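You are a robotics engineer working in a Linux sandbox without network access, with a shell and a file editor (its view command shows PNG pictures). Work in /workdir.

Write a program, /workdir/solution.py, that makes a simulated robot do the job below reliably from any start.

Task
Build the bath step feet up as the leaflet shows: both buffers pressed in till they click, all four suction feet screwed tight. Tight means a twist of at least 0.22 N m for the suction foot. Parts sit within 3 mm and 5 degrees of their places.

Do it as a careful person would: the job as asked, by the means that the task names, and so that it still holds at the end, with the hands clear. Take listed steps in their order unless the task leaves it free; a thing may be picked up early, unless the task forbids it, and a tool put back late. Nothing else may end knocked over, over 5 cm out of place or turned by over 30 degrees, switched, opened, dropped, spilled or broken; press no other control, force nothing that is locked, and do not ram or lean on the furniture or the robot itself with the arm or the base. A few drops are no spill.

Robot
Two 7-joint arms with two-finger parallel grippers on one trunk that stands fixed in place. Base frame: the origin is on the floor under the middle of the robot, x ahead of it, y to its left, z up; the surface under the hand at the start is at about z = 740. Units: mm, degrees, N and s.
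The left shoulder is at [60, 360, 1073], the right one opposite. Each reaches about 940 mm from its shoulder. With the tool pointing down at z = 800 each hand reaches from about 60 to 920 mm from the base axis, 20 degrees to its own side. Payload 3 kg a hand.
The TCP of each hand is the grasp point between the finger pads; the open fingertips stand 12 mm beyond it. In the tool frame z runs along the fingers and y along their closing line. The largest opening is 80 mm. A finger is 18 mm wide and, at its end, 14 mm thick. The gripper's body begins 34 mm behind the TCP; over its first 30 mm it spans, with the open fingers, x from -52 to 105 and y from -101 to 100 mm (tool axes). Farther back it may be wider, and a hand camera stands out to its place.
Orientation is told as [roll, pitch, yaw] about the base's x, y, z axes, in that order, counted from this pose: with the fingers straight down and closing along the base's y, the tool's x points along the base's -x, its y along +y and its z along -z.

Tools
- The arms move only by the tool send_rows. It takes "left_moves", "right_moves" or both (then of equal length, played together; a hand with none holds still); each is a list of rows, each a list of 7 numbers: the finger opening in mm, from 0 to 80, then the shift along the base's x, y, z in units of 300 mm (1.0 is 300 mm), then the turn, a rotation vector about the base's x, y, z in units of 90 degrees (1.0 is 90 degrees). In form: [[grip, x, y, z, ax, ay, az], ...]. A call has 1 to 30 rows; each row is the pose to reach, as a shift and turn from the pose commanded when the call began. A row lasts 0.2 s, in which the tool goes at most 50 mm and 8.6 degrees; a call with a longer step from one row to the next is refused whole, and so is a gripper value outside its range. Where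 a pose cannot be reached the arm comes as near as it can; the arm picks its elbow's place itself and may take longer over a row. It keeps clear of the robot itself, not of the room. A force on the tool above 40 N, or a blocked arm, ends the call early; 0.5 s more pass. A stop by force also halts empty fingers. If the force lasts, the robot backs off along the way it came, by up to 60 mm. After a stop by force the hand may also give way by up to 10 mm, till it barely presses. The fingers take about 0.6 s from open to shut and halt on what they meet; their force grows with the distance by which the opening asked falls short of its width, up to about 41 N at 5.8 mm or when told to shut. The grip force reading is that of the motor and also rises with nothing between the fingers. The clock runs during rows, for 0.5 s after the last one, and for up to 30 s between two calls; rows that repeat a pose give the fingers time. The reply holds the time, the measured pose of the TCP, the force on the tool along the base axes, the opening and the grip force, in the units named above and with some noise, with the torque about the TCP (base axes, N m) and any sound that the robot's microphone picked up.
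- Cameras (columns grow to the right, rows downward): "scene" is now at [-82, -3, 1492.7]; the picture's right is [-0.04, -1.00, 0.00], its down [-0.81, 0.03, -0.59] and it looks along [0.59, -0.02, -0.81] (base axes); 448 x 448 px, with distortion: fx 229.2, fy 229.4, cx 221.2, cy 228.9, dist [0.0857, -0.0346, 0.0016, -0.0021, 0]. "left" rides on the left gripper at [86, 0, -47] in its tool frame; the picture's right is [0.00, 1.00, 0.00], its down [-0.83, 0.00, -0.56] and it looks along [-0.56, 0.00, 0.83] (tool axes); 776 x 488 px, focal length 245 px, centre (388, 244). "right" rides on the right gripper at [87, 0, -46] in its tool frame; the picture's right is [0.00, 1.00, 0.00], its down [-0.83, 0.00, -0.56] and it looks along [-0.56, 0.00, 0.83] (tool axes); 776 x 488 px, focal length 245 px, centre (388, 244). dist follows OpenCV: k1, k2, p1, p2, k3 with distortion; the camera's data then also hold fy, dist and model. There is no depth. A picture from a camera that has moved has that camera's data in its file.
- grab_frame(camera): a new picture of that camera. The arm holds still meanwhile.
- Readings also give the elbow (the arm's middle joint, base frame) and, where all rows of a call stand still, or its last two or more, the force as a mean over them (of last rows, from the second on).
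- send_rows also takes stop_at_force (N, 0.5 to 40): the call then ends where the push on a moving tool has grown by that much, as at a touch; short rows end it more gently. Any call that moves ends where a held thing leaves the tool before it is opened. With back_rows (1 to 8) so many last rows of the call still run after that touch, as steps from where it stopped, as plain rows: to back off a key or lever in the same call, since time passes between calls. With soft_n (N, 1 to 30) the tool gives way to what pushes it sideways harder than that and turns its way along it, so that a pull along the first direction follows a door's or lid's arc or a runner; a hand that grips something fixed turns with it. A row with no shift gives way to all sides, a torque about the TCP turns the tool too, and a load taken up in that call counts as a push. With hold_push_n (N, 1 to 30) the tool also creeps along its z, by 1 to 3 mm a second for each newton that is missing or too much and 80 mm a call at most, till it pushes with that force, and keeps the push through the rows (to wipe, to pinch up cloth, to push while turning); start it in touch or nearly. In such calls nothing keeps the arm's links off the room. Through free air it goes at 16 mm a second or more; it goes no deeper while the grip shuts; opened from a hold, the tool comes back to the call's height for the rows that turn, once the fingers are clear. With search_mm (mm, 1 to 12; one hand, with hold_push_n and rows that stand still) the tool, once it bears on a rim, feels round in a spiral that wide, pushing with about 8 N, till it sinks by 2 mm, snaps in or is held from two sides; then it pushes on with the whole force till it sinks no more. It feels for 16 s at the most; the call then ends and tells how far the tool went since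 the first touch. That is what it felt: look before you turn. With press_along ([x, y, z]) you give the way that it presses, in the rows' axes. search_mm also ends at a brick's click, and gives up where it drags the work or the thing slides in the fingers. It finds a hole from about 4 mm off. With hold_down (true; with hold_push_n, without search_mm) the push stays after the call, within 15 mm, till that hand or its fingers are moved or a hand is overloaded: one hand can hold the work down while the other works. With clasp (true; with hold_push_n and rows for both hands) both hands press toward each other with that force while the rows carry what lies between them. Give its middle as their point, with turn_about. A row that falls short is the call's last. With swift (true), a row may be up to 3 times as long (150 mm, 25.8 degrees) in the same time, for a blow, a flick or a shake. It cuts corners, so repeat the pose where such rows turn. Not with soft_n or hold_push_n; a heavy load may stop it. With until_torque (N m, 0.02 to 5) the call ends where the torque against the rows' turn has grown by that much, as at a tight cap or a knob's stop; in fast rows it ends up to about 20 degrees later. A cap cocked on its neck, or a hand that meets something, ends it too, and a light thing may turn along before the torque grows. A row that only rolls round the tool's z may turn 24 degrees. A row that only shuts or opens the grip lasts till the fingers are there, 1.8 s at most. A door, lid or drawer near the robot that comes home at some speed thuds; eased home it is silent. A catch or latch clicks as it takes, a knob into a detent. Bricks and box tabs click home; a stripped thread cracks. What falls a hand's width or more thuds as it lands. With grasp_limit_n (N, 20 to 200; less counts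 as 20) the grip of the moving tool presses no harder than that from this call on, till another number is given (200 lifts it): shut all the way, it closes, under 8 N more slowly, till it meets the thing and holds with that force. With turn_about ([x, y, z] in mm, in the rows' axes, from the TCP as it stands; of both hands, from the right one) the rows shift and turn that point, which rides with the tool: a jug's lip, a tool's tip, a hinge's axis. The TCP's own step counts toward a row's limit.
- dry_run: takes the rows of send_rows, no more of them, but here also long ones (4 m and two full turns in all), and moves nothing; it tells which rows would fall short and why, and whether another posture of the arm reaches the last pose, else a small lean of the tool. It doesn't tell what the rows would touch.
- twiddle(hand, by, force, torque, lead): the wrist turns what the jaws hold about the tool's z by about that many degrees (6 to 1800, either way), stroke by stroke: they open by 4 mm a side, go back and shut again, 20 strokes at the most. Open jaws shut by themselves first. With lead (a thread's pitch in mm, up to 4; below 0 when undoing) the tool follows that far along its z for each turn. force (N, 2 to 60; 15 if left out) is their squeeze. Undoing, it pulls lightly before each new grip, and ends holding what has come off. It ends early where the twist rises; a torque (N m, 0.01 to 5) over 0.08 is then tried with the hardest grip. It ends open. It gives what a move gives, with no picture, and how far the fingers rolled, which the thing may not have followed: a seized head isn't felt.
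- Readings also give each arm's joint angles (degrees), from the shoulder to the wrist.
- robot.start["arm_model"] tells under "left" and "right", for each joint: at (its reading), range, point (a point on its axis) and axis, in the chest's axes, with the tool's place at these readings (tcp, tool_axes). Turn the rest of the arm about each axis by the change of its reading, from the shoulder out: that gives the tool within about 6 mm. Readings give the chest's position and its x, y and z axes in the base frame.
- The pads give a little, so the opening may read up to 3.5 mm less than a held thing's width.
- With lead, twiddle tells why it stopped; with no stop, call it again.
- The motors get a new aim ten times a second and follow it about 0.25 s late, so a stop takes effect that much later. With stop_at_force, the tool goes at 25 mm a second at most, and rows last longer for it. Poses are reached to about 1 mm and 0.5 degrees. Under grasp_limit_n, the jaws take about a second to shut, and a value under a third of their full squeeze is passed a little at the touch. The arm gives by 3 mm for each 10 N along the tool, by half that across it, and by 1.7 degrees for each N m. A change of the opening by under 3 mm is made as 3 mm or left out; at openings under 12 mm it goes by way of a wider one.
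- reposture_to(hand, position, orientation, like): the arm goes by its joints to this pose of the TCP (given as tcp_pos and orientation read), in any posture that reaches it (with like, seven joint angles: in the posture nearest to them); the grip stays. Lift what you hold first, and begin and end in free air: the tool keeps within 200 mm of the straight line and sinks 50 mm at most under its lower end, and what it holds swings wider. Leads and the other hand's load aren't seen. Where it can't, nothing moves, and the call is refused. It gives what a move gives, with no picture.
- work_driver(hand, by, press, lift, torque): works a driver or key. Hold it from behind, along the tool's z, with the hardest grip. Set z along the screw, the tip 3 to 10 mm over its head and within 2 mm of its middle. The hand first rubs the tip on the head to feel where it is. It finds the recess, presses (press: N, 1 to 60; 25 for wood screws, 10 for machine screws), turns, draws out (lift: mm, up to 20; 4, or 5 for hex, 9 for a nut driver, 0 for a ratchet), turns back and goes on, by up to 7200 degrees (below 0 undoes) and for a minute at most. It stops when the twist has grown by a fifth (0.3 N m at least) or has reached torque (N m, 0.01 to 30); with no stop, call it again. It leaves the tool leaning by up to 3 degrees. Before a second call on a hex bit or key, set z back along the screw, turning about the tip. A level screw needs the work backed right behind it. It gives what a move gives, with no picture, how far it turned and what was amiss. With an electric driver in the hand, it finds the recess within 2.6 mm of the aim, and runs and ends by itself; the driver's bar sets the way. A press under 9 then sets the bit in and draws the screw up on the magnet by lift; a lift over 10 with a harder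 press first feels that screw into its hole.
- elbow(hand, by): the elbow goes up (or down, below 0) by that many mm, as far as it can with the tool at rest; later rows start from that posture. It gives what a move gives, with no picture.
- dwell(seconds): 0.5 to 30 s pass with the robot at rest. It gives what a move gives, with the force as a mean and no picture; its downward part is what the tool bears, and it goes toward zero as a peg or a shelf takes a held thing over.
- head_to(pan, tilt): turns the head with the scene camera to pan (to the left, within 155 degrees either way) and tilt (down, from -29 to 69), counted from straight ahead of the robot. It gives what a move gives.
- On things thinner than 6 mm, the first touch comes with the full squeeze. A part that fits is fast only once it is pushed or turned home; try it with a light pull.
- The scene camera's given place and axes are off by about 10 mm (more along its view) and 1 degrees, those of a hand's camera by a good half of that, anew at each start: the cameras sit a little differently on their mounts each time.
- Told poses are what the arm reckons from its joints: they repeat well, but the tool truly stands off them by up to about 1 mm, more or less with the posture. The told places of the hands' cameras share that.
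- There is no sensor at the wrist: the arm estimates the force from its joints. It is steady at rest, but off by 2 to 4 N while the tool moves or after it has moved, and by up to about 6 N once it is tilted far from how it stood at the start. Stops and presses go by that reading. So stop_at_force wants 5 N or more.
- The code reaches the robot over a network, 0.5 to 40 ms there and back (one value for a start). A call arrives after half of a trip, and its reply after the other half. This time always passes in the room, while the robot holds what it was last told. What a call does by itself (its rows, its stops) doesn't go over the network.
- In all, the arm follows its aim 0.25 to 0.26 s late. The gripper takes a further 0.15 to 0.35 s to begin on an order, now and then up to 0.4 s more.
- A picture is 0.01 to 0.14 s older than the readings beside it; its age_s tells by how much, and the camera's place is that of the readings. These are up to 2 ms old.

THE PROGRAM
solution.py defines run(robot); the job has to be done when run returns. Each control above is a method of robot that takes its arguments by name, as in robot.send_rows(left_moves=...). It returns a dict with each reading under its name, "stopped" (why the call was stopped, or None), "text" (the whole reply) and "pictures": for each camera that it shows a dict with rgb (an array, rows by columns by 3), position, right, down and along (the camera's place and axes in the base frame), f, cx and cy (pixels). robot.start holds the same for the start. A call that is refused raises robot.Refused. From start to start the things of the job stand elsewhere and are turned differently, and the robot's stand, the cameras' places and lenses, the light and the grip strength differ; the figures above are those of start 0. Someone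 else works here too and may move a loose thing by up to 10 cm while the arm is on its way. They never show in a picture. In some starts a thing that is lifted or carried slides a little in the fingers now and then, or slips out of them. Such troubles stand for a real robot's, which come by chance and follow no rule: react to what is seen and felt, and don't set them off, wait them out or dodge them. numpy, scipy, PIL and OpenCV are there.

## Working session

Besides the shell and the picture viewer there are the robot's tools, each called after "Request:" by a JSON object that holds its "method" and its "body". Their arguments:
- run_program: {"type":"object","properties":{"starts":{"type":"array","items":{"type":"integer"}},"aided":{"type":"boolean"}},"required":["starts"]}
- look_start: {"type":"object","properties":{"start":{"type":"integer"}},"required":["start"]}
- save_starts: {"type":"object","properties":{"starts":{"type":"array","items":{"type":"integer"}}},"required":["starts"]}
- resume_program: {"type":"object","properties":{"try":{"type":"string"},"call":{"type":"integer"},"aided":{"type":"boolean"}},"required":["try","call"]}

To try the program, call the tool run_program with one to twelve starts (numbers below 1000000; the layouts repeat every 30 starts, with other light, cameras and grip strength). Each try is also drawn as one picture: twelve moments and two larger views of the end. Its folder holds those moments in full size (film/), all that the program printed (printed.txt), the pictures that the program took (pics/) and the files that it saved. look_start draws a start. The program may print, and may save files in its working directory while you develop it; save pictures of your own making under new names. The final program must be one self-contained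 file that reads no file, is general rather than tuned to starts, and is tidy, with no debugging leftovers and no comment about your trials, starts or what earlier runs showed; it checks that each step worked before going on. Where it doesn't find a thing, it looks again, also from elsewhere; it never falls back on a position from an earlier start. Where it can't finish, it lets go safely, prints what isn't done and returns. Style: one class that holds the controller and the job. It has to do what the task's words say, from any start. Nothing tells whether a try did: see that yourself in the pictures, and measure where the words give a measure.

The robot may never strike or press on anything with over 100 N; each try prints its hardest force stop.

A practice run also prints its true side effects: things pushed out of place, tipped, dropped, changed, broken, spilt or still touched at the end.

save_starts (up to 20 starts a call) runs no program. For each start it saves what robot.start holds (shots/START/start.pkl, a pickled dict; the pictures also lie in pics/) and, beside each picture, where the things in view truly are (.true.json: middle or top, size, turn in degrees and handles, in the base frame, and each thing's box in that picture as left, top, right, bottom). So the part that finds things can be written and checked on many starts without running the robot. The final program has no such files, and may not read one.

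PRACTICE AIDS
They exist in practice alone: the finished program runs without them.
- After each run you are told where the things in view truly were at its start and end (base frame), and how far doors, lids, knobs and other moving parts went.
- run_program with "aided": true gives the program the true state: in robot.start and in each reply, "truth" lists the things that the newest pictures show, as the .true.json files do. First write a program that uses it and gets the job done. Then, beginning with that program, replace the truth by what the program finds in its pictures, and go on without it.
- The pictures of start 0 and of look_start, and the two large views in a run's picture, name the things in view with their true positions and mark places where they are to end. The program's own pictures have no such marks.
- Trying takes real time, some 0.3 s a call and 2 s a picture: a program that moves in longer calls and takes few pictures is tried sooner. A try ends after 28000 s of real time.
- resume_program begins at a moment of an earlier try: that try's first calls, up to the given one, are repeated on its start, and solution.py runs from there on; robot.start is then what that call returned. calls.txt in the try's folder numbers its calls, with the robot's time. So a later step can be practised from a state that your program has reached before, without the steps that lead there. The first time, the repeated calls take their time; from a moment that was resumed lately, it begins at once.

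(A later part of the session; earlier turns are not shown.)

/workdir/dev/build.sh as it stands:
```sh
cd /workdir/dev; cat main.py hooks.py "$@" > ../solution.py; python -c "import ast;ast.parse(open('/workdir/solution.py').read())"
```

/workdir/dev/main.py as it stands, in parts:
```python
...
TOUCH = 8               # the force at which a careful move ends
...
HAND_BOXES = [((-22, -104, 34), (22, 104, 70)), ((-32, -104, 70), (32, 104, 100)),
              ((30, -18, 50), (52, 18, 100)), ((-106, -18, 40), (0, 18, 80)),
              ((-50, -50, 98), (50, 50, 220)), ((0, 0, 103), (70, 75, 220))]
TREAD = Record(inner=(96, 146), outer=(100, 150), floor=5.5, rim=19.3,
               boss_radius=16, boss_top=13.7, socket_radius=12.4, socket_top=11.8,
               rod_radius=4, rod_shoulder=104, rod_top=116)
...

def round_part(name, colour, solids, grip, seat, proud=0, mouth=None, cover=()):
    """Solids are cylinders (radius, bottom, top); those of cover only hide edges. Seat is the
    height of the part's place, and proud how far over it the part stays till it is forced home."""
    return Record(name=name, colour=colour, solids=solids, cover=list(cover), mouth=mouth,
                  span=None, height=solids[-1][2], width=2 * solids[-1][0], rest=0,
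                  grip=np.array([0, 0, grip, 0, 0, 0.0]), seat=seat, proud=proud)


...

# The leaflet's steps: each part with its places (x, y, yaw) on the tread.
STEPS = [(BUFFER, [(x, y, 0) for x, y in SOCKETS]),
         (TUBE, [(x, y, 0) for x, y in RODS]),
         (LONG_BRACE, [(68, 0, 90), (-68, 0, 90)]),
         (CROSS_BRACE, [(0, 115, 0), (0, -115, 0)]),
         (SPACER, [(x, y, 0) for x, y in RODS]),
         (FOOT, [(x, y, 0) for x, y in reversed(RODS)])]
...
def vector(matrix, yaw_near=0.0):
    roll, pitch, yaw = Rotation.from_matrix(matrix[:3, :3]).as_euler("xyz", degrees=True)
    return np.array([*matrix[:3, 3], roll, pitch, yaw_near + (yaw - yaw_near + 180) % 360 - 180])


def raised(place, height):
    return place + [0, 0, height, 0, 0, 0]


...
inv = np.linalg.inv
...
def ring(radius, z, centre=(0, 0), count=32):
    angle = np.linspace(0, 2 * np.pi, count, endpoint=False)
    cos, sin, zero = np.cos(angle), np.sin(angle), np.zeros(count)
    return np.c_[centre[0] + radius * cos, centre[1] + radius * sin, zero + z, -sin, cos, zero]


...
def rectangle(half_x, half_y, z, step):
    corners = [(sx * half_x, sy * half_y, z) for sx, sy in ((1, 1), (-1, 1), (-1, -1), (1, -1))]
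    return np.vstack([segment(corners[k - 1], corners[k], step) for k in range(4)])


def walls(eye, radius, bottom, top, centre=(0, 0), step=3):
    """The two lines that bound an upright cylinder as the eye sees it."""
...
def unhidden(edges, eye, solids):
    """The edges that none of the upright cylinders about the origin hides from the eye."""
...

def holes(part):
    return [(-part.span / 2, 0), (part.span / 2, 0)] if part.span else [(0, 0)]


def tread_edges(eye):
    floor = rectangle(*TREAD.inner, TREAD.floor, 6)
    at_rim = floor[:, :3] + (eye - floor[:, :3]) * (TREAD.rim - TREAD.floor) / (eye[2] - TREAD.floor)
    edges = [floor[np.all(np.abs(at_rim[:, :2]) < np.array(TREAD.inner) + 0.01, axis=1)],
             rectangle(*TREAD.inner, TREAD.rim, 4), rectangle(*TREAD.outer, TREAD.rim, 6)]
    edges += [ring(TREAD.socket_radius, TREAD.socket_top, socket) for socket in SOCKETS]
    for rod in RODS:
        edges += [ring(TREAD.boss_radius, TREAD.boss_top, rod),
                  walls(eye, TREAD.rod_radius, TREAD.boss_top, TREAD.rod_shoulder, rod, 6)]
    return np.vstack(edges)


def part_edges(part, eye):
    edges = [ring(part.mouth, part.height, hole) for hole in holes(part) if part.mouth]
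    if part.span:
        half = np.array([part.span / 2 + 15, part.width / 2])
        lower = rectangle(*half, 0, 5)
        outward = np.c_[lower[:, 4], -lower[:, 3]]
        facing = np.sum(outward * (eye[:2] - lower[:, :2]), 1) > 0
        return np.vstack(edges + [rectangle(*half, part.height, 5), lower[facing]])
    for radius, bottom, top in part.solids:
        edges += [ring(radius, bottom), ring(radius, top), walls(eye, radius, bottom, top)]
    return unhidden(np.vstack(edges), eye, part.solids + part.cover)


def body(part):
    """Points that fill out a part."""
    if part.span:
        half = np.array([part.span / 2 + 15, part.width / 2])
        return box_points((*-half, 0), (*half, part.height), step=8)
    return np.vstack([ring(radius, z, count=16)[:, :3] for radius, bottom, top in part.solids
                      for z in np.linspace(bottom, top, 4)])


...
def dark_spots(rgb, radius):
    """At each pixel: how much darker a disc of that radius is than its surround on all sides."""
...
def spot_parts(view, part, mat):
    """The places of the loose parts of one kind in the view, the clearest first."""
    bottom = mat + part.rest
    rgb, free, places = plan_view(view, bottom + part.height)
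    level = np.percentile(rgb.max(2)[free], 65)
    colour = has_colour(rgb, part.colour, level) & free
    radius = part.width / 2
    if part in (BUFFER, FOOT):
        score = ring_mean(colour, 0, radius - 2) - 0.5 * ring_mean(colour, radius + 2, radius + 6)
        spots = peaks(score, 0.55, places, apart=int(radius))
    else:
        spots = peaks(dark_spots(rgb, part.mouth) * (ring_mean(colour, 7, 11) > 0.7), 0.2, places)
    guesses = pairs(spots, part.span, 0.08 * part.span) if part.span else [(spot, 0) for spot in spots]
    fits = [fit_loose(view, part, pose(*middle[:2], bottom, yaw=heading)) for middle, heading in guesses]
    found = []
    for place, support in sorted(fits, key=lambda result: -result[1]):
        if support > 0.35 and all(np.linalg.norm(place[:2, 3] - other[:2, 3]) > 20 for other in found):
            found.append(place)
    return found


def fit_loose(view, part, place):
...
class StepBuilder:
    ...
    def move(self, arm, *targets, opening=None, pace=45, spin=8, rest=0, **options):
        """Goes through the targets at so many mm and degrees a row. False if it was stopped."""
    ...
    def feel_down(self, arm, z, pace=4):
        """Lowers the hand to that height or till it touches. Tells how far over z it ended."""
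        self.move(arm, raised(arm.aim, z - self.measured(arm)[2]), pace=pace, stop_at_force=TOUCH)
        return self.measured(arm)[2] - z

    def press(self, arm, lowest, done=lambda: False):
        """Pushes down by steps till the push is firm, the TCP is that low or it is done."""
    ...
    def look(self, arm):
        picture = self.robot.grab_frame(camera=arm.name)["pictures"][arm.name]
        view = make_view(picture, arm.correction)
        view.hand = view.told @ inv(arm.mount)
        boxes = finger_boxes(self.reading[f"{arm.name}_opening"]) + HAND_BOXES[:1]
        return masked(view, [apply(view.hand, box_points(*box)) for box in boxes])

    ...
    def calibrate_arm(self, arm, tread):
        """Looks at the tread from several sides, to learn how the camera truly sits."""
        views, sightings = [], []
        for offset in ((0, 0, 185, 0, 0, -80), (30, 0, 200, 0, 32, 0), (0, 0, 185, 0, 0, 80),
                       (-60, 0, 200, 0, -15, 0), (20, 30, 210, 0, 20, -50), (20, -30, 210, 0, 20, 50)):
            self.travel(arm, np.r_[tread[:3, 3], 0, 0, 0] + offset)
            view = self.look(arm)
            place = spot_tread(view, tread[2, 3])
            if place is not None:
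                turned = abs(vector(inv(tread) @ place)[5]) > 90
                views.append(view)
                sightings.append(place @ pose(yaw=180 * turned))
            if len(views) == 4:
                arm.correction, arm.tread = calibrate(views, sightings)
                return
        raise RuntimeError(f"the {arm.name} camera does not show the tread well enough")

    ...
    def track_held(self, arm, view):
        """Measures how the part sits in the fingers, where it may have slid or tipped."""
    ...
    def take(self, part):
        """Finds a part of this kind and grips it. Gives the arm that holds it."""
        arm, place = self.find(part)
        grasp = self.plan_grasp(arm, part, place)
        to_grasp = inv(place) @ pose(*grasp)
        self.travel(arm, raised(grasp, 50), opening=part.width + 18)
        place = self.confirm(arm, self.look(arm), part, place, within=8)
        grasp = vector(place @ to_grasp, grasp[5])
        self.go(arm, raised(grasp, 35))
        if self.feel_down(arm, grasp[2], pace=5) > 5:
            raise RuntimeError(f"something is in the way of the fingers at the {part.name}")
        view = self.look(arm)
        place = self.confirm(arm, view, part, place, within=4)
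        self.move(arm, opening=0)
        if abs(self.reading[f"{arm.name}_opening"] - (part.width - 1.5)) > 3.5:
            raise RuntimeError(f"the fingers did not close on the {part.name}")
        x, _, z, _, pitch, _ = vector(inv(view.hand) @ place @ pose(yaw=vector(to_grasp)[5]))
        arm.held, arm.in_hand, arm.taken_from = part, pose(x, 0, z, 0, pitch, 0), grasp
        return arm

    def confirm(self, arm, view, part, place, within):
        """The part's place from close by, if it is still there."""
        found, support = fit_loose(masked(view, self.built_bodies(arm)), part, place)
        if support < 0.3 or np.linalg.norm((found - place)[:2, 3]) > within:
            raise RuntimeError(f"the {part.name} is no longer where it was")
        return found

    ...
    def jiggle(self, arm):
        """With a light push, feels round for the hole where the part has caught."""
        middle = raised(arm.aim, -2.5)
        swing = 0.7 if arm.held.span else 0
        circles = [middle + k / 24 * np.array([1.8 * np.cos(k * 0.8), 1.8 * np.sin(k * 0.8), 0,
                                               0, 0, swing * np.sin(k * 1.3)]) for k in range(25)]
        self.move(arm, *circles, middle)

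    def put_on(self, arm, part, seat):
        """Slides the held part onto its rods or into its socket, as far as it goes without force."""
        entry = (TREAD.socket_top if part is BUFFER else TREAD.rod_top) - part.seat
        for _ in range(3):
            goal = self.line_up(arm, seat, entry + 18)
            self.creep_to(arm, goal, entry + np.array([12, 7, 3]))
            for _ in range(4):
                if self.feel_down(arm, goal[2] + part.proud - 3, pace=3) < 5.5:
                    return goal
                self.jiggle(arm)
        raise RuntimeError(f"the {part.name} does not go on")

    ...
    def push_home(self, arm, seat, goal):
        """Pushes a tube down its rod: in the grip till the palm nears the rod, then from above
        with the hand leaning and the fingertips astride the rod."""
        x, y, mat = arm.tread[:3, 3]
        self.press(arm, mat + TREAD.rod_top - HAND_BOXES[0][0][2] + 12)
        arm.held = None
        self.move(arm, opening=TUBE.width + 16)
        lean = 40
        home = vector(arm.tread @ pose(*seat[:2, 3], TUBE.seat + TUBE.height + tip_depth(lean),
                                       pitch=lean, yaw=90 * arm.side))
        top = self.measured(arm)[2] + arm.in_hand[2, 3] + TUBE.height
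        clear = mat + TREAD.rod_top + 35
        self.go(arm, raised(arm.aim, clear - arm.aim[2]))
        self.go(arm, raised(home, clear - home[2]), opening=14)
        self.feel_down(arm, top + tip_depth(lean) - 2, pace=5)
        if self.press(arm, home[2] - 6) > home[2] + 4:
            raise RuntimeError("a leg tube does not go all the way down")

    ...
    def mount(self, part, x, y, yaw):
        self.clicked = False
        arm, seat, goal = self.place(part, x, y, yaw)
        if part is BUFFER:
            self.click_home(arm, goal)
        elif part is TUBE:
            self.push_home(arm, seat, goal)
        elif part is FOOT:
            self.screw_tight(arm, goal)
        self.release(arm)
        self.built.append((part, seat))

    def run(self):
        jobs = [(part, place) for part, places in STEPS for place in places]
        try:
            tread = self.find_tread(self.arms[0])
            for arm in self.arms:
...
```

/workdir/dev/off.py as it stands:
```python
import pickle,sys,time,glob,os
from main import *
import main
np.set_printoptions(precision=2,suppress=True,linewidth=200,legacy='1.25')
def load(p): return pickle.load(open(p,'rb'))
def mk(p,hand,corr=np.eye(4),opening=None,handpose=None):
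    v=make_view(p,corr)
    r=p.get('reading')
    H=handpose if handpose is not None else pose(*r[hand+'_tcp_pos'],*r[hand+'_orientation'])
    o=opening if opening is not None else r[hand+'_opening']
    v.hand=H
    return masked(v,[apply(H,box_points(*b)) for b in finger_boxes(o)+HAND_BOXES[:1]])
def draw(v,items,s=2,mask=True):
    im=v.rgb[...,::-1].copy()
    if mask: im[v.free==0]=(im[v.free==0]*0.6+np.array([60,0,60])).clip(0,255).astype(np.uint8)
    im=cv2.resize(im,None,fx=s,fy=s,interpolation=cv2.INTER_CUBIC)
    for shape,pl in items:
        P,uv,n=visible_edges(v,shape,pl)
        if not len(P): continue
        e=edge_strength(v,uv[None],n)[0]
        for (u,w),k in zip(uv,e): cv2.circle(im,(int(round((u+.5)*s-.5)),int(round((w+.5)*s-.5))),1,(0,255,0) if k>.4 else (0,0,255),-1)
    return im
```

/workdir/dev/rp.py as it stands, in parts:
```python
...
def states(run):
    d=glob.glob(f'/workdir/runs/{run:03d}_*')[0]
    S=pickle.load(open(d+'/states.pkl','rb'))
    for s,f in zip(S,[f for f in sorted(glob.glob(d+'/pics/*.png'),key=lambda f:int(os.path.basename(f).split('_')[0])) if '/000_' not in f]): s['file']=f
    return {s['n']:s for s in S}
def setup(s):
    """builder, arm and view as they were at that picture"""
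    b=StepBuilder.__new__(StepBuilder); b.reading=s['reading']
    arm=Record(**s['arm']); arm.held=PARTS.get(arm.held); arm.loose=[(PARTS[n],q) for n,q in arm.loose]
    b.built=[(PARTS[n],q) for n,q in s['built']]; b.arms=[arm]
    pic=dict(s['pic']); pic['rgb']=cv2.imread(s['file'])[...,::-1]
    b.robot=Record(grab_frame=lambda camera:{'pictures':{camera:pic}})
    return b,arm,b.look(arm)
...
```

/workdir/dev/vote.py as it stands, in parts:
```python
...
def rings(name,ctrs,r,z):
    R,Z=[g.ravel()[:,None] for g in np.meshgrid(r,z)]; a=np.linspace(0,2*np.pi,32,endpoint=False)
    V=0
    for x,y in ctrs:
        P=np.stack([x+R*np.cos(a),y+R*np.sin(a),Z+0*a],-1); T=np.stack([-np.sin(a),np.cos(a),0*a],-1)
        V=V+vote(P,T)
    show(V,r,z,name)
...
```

```bash
cd /workdir/dev && python - <<'EOF'
s=open('main.py').read()
a=s.index('def round_part('); b=s.index("# The leaflet's steps")
s=s[:a]+'''def round_part(name, colour, rings, solids, grip, seat, proud=0):
    """Rings (radius, height) are its edges, the topmost last; solids are the cylinders (radius,
    bottom, top) that fill it. Seat is the height of its place on the tread, and proud how far
    over that it stays till it is forced home."""
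    return Record(name=name, colour=colour, rings=rings, solids=solids, span=None, rest=0,
                  height=rings[-1][1], width=2 * solids[-1][0],
                  grip=np.array([0, 0, grip, 0, 0, 0.0]), seat=seat, proud=proud)


def brace(name, colour, span, shift, lean, seat):
    """A brace is taken with the hand leaning, so that the camera sees its near hole."""
    return Record(name=name, colour=colour, span=span, rest=10, height=8, width=28,
                  grip=np.array([shift, 0, 8, 0, lean, 0.0]), seat=seat, proud=0)


HOLE = 4.6
BUFFER = round_part("buffer", "black", [(12.2, 2.3), (15.85, 10.5), (15.75, 22.7)],
                    [(12, 2.3, 10), (15.8, 10.5, 22.6)], grip=24, seat=2.5, proud=1)
TUBE = round_part("leg tube", "pale", [(14, 1), (13.25, 50), (HOLE, 50)], [(14, 1, 49)],
                  grip=46, seat=14, proud=104)
LONG_BRACE = brace("long brace", "pale", span=230, shift=-12, lean=28, seat=64)
CROSS_BRACE = brace("cross brace", "blue", span=136, shift=0, lean=8, seat=72)
SPACER = round_part("spacer", "yellow", [(14, 0.8), (14, 23.25), (HOLE, 24)], [(14, 0.8, 23.2)],
                    grip=20, seat=80)
FOOT = round_part("suction foot", "teal", [(15.7, 0.8), (14.65, 15.6), (24.95, 33.4), (23.1, 33.9)],
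                  [(15.7, 0.8, 14.5), (13, 16, 23), (17, 24, 27), (21, 28, 31), (24.9, 33, 33.3)],
                  grip=32, seat=104, proud=3.75)

'''+s[b:]
a=s.index('def part_edges('); b=s.index('def body(')
s=s[:a]+'''def part_edges(part, eye):
    if part.span:
        half = np.array([part.span / 2 + 15, part.width / 2])
        lower = rectangle(*half, 0, 5)
        outward = np.c_[lower[:, 4], -lower[:, 3]]
        facing = np.sum(outward * (eye[:2] - lower[:, :2]), 1) > 0
        holes = [ring(HOLE, part.height, (end * part.span / 2, 0)) for end in (-1, 1)]
        return np.vstack(holes + [rectangle(*half, part.height, 5), lower[facing]])
    edges = [ring(*circle) for circle in part.rings]
    edges += [walls(eye, radius, bottom, top) for radius, bottom, top in part.solids if top - bottom > 10]
    return unhidden(np.vstack(edges), eye, part.solids)


'''+s[b:]
a=s.index('def holes('); b=s.index('def tread_edges(')
s=s[:a]+s[b:]
s=s.replace('dark_spots(rgb, part.mouth)','dark_spots(rgb, HOLE)')
open('main.py','w').write(s)
EOF
cat > t8.py <<'EOF'
from rp import *
S=states(15)
for n,s in S.items():
    b,arm,v=setup(s)
    if s['who'].startswith('line_up'):
        h0=vector(arm.in_hand)
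        try: b.track_held(arm,v); print(n,arm.held.name,h0,vector(arm.in_hand))
        except RuntimeError as e: print(n,e)
    elif s['who'].startswith('survey'):
        out=[]
        for part,_ in STEPS:
            for p in spot_parts(v,part,arm.tread[2,3]):
                out.append(f"{part.name[:4]}({p[0,3]:.0f},{p[1,3]:.0f}) {fit_loose(v,part,p)[1]:.2f}")
        print(n,*out)
    else: print(n,s['who'])
EOF
python t8.py; grep -n "^\*" ../runs/015_*/printed.txt | cut -c1-200 | head -60
```

```text
3 find_tread<run
5 calibrate_arm<run
7 calibrate_arm<run
9 calibrate_arm<run
11 calibrate_arm<run
13 buff(669,-250) 0.69 buff(669,-315) 0.68 cros(651,-377) 0.68 cros(653,-445) 0.63 suct(480,-420) 0.53 suct(570,-250) 0.51 suct(479,-250) 0.47 suct(480,-335) 0.46
16 calibrate_arm<run
18 calibrate_arm<run
20 calibrate_arm<run
22 calibrate_arm<run
24 leg (551,161) 0.58 leg (481,161) 0.57 leg (551,226) 0.55 leg (481,226) 0.50 long(596,289) 0.81 long(595,355) 0.67 spac(701,162) 0.72 spac(700,227) 0.71 spac(631,162) 0.70 spac(631,227) 0.70
27 buff(669,-250) 0.69 buff(669,-315) 0.68 cros(651,-377) 0.72 cros(653,-445) 0.63 suct(480,-420) 0.53 suct(570,-250) 0.51 suct(480,-250) 0.48 suct(480,-335) 0.45
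29 take<place
32 take<place
35 buffer [ -0.67   0.   -24.44   0.    -0.07   0.  ] [  0.63  -0.13 -24.68   0.03  -0.56   0.  ]
37 buffer [  3.59   0.08 -26.7    0.06  -3.39   0.  ] [  2.87   0.03 -26.06   0.06  -3.5    0.  ]
50 buffer [  3.5    0.15 -26.72   0.13  -3.15   0.  ] [ -0.03   0.   -25.5    0.16   6.33   0.02]
52 buffer [  0.85   0.15 -26.4    0.15   7.12   0.02] [  0.28   0.01 -25.71   0.19   6.28   0.02]
65 buffer [  1.35   0.17 -26.64   0.16   7.05   0.02] [  0.24   0.12 -26.25   0.17   6.78   0.02]
82 buff(665,-247) 0.70 buff(669,-315) 0.69 cros(651,-377) 0.71 cros(653,-445) 0.65 suct(569,-250) 0.53 suct(480,-420) 0.53 suct(479,-250) 0.47 suct(480,-335) 0.44
84 take<place
87 take<place
90 buffer [  0.25   0.   -24.14   0.     0.12   0.  ] [  1.55  -0.12 -24.34   0.04  -0.42   0.  ]
105 buff(670,-315) 0.70 buff(561,-87) 0.61 cros(651,-377) 0.72 cros(654,-445) 0.62 suct(570,-250) 0.54 suct(480,-420) 0.52 suct(480,-335) 0.47 suct(480,-250) 0.47
107 take<place
110 take<place
113 buffer [  0.61   0.   -23.42   0.    -0.02   0.  ] [  1.21  -0.1  -23.04   0.12  -0.78   0.  ]
128 buff(563,-0) 0.60 buff(564,-91) 0.55 leg (551,162) 0.57 leg (481,161) 0.56 leg (550,226) 0.55 leg (481,226) 0.50 long(596,289) 0.81 long(595,355) 0.66 spac(700,227) 0.72 spac(701,162) 0.71 spac(631,162) 0.70 spac(630,227) 0.69
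130 take<place
133 take<place
136 leg tube [ -0.3    0.   -45.03   0.    -0.3    0.  ] [  1.     0.19 -44.91  -0.93  -0.12   0.  ]
138 leg tube [  2.08   0.18 -45.41  -0.56   0.14   0.  ] [  1.08   0.12 -44.99  -1.03  -0.03   0.  ]
151 leg tube [  2.32   0.12 -45.77  -0.61   0.55  -0.  ] [  1.37   0.07 -45.03  -1.09  -0.24   0.  ]
153 leg tube [  2.46   0.05 -45.63  -0.72   0.22  -0.  ] [  1.35   0.1  -45.    -1.04  -0.28   0.01]
12:* calibrate_arm ('right', array([-5.43,  0.01, -6.56, -0.14,  0.01, -0.49]), array([559.8 , -45.34, 752.8 ,   0.  ,   0.  ,   0.09])) cpu9.9
15:* survey buff(669,-250) buff(669,-315) cros(651,-377) cros(653,-444) suct(480,-420) suct(569,-250) suct(479,-250) suct(479,-335) cpu1.3
25:* calibrate_arm ('left', array([ 4.44, -8.26, -7.71, -0.04,  0.51, -0.01]), array([560.91, -43.54, 751.73,   0.  ,   0.  ,   0.31])) cpu8.6
28:* survey leg (551,161) leg (551,226) leg (481,161) leg (481,226) leg (475,341) leg (676,343) long(596,289) long(595,355) spac(700,227) spac(701,162) spac(630,227) spac(631,162) cpu2.7
32:* survey buff(669,-250) buff(669,-315) cros(651,-377) cros(653,-445) suct(480,-420) suct(569,-250) suct(479,-250) suct(480,-335) cpu1.5
35:* confirm ('buffer', array([ 669.16, -249.91,  752.8 ,    0.  ,    0.  ,    0.  ]), array([0.62]), '') cpu0.0
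39:* confirm ('buffer', array([ 669.1 , -249.95,  752.8 ,    0.  ,    0.  ,    0.  ]), array([0.46]), '') cpu0.0
41:* take ('buffer', array([ -0.67,   0.  , -24.44,   0.  ,  -0.07,   0.  ])) cpu1.7
44:* track_held ('buffer', array([  3.59,   0.08, -26.7 ,   0.06,  -3.39,   0.  ]), array([0.4 , 0.49]), array([562.77, -90.35, 791.96]), '') cpu0.1
45:* track_tread (array([559.44, -45.34, 753.  ,   0.  ,   0.  ,   0.17]), array([0.56, 0.56])) cpu0.1
48:* track_held ('buffer', array([  3.5 ,   0.15, -26.72,   0.13,  -3.15,   0.  ]), array([0.5, 0.5]), array([560.07, -90.61, 794.05]), '') cpu0.1
49:* track_tread (array([559.44, -45.34, 752.8 ,   0.  ,   0.  ,   0.17]), array([0.49, 0.49])) cpu0.0
63:* track_held ('buffer', array([  0.85,   0.15, -26.4 ,   0.15,   7.12,   0.02]), array([0.26, 0.51]), array([557.83, -90.42, 793.88]), '') cpu0.1
64:* track_tread (array([559.44, -45.34, 752.8 ,   0.  ,   0.  ,   0.17]), array([0.54, 0.54])) cpu0.0
67:* track_held ('buffer', array([  1.35,   0.17, -26.64,   0.16,   7.05,   0.02]), array([0.47, 0.47]), array([558.99, -90.53, 793.19]), '') cpu0.1
68:* track_tread (array([559.44, -45.34, 752.8 ,   0.  ,   0.  ,   0.17]), array([0.5, 0.5])) cpu0.1
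82:* track_held ('buffer', array([  1.81,   0.08, -27.24,   0.19,   7.99,   0.03]), array([0.41, 0.47]), array([560.  , -91.14, 793.22]), '') cpu0.1
83:* track_tread (array([559.37, -45.83, 753.1 ,   0.  ,   0.  ,   0.14]), array([0.44, 0.56])) cpu0.1
95:* put_on FAILED [0.44 0.56]
103:* survey buff(665,-247) buff(668,-315) cros(651,-377) cros(653,-445) suct(569,-250) suct(480,-420) suct(479,-250) suct(479,-335) cpu1.8
106:* confirm ('buffer', array([ 665.38, -247.  ,  752.8 ,    0.  ,    0.  ,    0.  ]), array([0.57]), '') cpu0.0
110:* confirm ('buffer', array([ 665.19, -247.07,  752.8 ,    0.  ,    0.  ,    0.  ]), array([0.45]), '') cpu0.0
112:* take ('buffer', array([  0.25,   0.  , -24.14,   0.  ,   0.12,   0.  ])) cpu2.0
115:* track_held ('buffer', array([  2.48,  -0.03, -25.21,  -0.02,  -0.43,  -0.  ]), array([0.41, 0.48]), array([560.98, -90.15, 793.11]), '') cpu0.1
116:* track_tread (array([559.53, -45.24, 752.87,   0.  ,   0.  ,   0.14]), array([0.55, 0.55])) cpu0.1
121:* put_on ('buffer', array([557.18, -90.33, 780.65,  -0.02,   0.5 ,   0.11]), 'over seat', -0.4) cpu0.3
131:* mount =========== buffer (0, -45, 0) t=209.4 cpu5.9
134:* survey buff(669,-315) cros(652,-377) cros(653,-444) suct(570,-250) suct(480,-420) suct(480,-250) suct(480,-335) cpu1.2
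137:* confirm ('buffer', array([ 669.38, -316.14,  752.8 ,    0.  ,    0.  ,    0.  ]), array([0.62]), '') cpu0.0
141:* confirm ('buffer', array([ 669.34, -316.12,  752.8 ,    0.  ,    0.  ,    0.  ]), array([0.46]), '') cpu0.0
143:* take ('buffer', array([  0.61,   0.  , -23.42,   0.  ,  -0.02,   0.  ])) cpu1.4
146:* track_held ('buffer', array([  2.08,  -0.04, -23.89,   0.13,  -0.96,   0.  ]), array([0.45, 0.48]), array([559.53,  -0.72, 793.41]), '') cpu0.1
147:* track_tread (array([559.91, -44.92, 752.85,   0.  ,   0.  ,   0.07]), array([0.54, 0.54])) cpu0.1
152:* put_on ('buffer', array([558.  ,   0.32, 779.21,  -0.2 ,   0.96, -14.98]), 'over seat', 0.1) cpu0.2
161:* mount =========== buffer (0, 45, 0) t=238.4 cpu1.8
165:* survey leg (551,161) leg (551,226) leg (481,161) leg (481,226) leg (676,342) leg (677,285) long(596,289) long(595,355) spac(700,227) spac(631,162) spac(701,162) spac(630,227) cpu1.6
168:* confirm ('leg tube', array([550.86, 161.73, 751.73,   0.  ,   0.  ,   0.  ]), array([0.53]), 'TRUE [550.0, 160.0, 777.0] yaw-90.0 tilt0') cpu0.0
172:* confirm ('leg tube', array([550.31, 163.09, 751.73,   0.  ,   0.  ,   0.  ]), array([0.4]), 'TRUE [550.0, 160.0, 777.0] yaw-90.0 tilt0') cpu0.0
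174:* take ('leg tube', array([ -0.3 ,   0.  , -45.03,   0.  ,  -0.3 ,   0.  ])) cpu1.8
177:* track_held ('leg tube', array([  2.08,   0.18, -45.41,  -0.56,   0.14,   0.  ]), array([0.54, 0.55]), array([ 495.65, -158.67,  910.63]), 'TRUE [494.0, -160.0, 912.0] yaw-30.0 tilt1') cpu0.1
178:* track_tread (array([560.31, -42.92, 751.83,   0.  ,   0.  ,   0.3 ]), array([0.43, 0.55])) cpu0.1
181:* track_held ('leg tube', array([  2.32,   0.12, -45.77,  -0.61,   0.55,  -0.  ]), array([0.54, 0.54]), array([ 493.68, -158.28,  910.85]), 'TRUE [491.0, -159.0, 912.0] yaw-30.0 tilt1') cpu0.1
182:* track_tread (array([560.4 , -43.04, 751.8 ,   0.  ,   0.  ,   0.28]), array([0.58, 0.58])) cpu0.1
196:* track_held ('leg tube', array([  2.46,   0.05, -45.63,  -0.72,   0.22,  -0.  ]), array([0.49, 0.49]), array([ 491.71, -157.61,  908.21]), 'TRUE [489.0, -159.0, 909.0] yaw-30.0 tilt1') cpu0.1
197:* track_tread (array([563.7 , -47.39, 751.78,   0.  ,   0.  ,   1.76]), array([0.18, 0.31])) cpu0.1
200:* track_held ('leg tube', array([  2.28,   0.06, -45.33,  -0.99,   0.01,   0.  ]), array([0.49, 0.49]), array([ 498.66, -163.52,  910.84]), 'TRUE [497.0, -165.0, 912.0] yaw-28.0 tilt1') cpu0.1
201:* track_tread FAILED [0.24 0.24]
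202:* put_on FAILED [0.24 0.24]
205:* mount FAILED [0.24 0.24]
```

```bash
cd /workdir/dev && python - <<'EOF'
s=open('main.py').read()
old=s[s.index("        view = self.look(arm)\n        place = self.confirm(arm, view, part, place, within=4)"):s.index("        x, _, z, _, pitch, _ = vector(inv(view.hand)")]
s=s.replace(old,'''        self.move(arm, opening=0)
        if abs(self.reading[f"{arm.name}_opening"] - (part.width - 1.5)) > 3.5:
            raise RuntimeError(f"the fingers did not close on the {part.name}")
        view = self.look(arm)
        place = self.confirm(arm, view, part, place, within=5)
''')
old=s[s.index("            for _ in range(4):\n                if self.feel_down(arm, goal[2] + part.proud - 3"):s.index('        raise RuntimeError(f"the {part.name} does not go on")')]
s=s.replace(old,'''            if part is TUBE:
                if self.press(arm, goal[2] + entry - 18) < goal[2] + entry - 5:
                    return goal
                if not self.move(arm, raised(arm.aim, 8), pace=4, stop_at_force=TOUCH):
                    return goal
                continue
            for _ in range(3):
                if self.feel_down(arm, goal[2] + part.proud - 3, pace=3) < 5.5:
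                    return goal
                self.jiggle(arm)
''')
s=s.replace('''        self.press(arm, mat + TREAD.rod_top - HAND_BOXES[0][0][2] + 12)
''','''        self.press(arm, mat + TREAD.rod_top - HAND_BOXES[0][0][2] + 12)
''')
open('main.py','w').write(s)
EOF
sh build.sh
```

```text
(no output)
```

Request:
{"method": "run_program", "body": {"starts": [2], "aided": true}}

```text
start 2: the program ran to its end; ended at 861 s after 558 calls; force stops 1, the hardest at 40 N; side effects: none; picture: runs/018_start2/film.png
truly, at the start (base frame, mm): leg tube middle [480.0, 160.0, 777.0], turned -90.0 degrees; spacer middle [630.0, 160.0, 764.0], turned -90.0 degrees; leg tube middle [480.0, 225.0, 777.0], turned -90.0 degrees; spacer middle [630.0, 225.0, 764.0], turned -90.0 degrees; leg tube middle [550.0, 160.0, 777.0], turned -90.0 degrees; spacer middle [700.0, 160.0, 764.0], turned -90.0 degrees; leg tube middle [550.0, 225.0, 777.0], turned -90.0 degrees; spacer middle [700.0, 225.0, 764.0], turned -90.0 degrees; long brace middle [595.0, 353.0, 766.0], turned 0.0 degrees; cross brace middle [650.0, -377.0, 766.0], turned 0.0 degrees; long brace middle [595.0, 287.0, 766.0], turned 0.0 degrees; cross brace middle [650.0, -443.0, 766.0], turned 0.0 degrees; suction foot middle [480.0, -250.0, 769.0], turned -90.0 degrees; suction foot middle [480.0, -335.0, 769.0], turned -90.0 degrees; suction foot middle [570.0, -250.0, 769.0], turned -90.0 degrees; suction foot middle [480.0, -420.0, 769.0], turned -90.0 degrees
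truly, at the end (base frame, mm): leg tube middle [493.0, 70.0, 791.0], turned 0.0 degrees; spacer middle [492.0, 70.0, 844.0], turned -15.0 degrees; spacer middle [628.0, -160.0, 844.0], turned -135.0 degrees; leg tube middle [492.0, -160.0, 791.0], turned 45.0 degrees; spacer middle [628.0, 70.0, 844.0], turned -90.0 degrees; leg tube middle [628.0, -161.0, 791.0], turned -90.0 degrees; spacer middle [492.0, -160.0, 844.0], turned -60.0 degrees; long brace middle [492.0, -45.0, 820.0], turned -90.0 degrees; cross brace middle [560.0, 70.0, 828.0], turned 0.0 degrees; long brace middle [628.0, -46.0, 820.0], turned -90.0 degrees; cross brace middle [560.0, -160.0, 828.0], turned 0.0 degrees; suction foot middle [628.0, -161.0, 873.0], turned -166.0 degrees; suction foot middle [492.0, -160.0, 873.0], turned -121.0 degrees; suction foot middle [492.0, 70.0, 873.0], turned 166.0 degrees; suction foot middle [628.0, 69.0, 873.0], turned -165.0 degrees; stacking buffer middle [560.0, -90.0, 766.0], turned -45.0 degrees
[0.0 0.1 90.5] F[1.2 -1.0 0.6] T[0.13 0.13 0.06] o64.1
  #539 t826.5 screw_tight<mount r [491.9 -161.4 890.0] [0.0 0.1 90.0] F[1.7 -1.0 1.4] T[0.07 0.18 0.09] o46.8
  #540 t828.8 screw_tight<mount r [492.1 -160.2 889.9] [-0.1 0.0 -89.8] F[-1.8 0.4 8.5] T[0.01 0.04 -0.04] o46.8
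  #541 t830.3 screw_tight<mount r [492.1 -160.3 889.8] [-0.1 0.0 -89.8] F[1.5 -0.7 -0.4] T[0.16 0.23 0.1] o63.7
  #542 t832.5 screw_tight<mount r [492.0 -161.3 889.7] [0.1 0.3 90.5] F[0.3 -0.5 -0.6] T[0.02 0.15 0.09] o63.7
  #543 t834.1 screw_tight<mount r [492.1 -161.4 889.9] [0.0 0.2 90.0] F[-0.2 -0.4 2.9] T[-0.01 0.07 0.07] o47.2
  #544 t839.4 screw_tight<mount r [492.0 -160.2 889.4] [0.0 0.0 -89.6] F[-0.4 -0.4 9.2] T[0.19 0.21 0.04] o47.2
  #545 t841.2 screw_tight<mount r [492.0 -160.2 889.4] [0.0 0.0 -89.7] F[1.6 -1.5 0.2] T[0.08 0.19 -0.02] o64.1
  #546 t843.3 screw_tight<mount r [492.0 -161.1 889.1] [-0.2 0.1 90.5] F[0.8 -1.1 1.1] T[-0.04 0.06 0.01] o64.1
  #547 t844.9 screw_tight<mount r [491.9 -161.5 889.0] [-0.1 0.2 90.3] F[0.1 -0.6 1.0] T[-0.04 -0.04 0.12] o47.2
  #548 t849.0 screw_tight<mount r [491.5 -160.7 888.9] [-0.2 0.2 -27.8] F[0.4 0.2 0.8] T[0.36 0.05 -0.46] o46.8 stopped in row 17 (right hand): the torque grew by the amount asked
  #549 t850.1 screw_tight<mount r [491.5 -160.8 888.8] [-0.2 0.2 -26.8] F[1.3 -0.6 0.0] T[0.2 0.17 0.0] o63.7
  #550 t850.9 screw_tight<mount r [491.9 -160.5 887.9] [0.0 -0.3 -16.9] F[0.4 -0.2 -0.2] T[0.06 0.01 0.11] o63.7
  #551 t852.4 screw_tight<mount r [491.8 -160.8 887.8] [-0.1 -0.1 -16.9] F[0.3 -0.2 -0.2] T[0.57 0.06 0.32] o47.5
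  #552 t853.5 screw_tight<mount r [491.8 -160.8 887.7] [-0.1 -0.1 -18.8] F[-0.4 0.4 1.3] T[-0.44 0.05 -0.57] o47.5 stopped in row 3 (right hand): the torque grew by the amount asked
  #553 t854.6 screw_tight<mount r [491.8 -160.8 887.7] [-0.1 -0.1 -17.8] F[0.1 -0.9 0.2] T[0.18 0.01 0.03] o63.4
  #554 t855.7 release<mount r [491.8 -160.8 887.7] [-0.1 -0.1 -17.8] F[0.1 -0.9 0.1] T[0.16 0.02 0.02] o79.6
  #555 t856.6 release<mount r [492.4 -161.4 943.1] [-0.2 -0.2 -17.8] F[0.0 0.1 -1.1] T[0.05 0.04 0.01] o79.6
* mount =========== suction foot (-68, -115, 0) t=856.6 cpu1.3
  #556 t857.4 release<let_go r [492.4 -161.5 942.9] [-0.1 -0.1 -17.8] F[-0.2 -0.1 -1.0] T[0.09 0.04 0.04] o79.6
  #557 t858.1 release<let_go r [492.4 -161.5 942.8] [-0.1 -0.1 -17.8] F[-0.2 0.0 -1.1] T[0.1 0.03 0.04] o79.6
  #558 t860.8 park<run r [520.4 -527.1 1009.6] [0.0 -0.1 1.3] F[1.6 -0.7 1.1] T[0.11 0.16 0.16] o79.6
BUILT 18 clock 860.8
```

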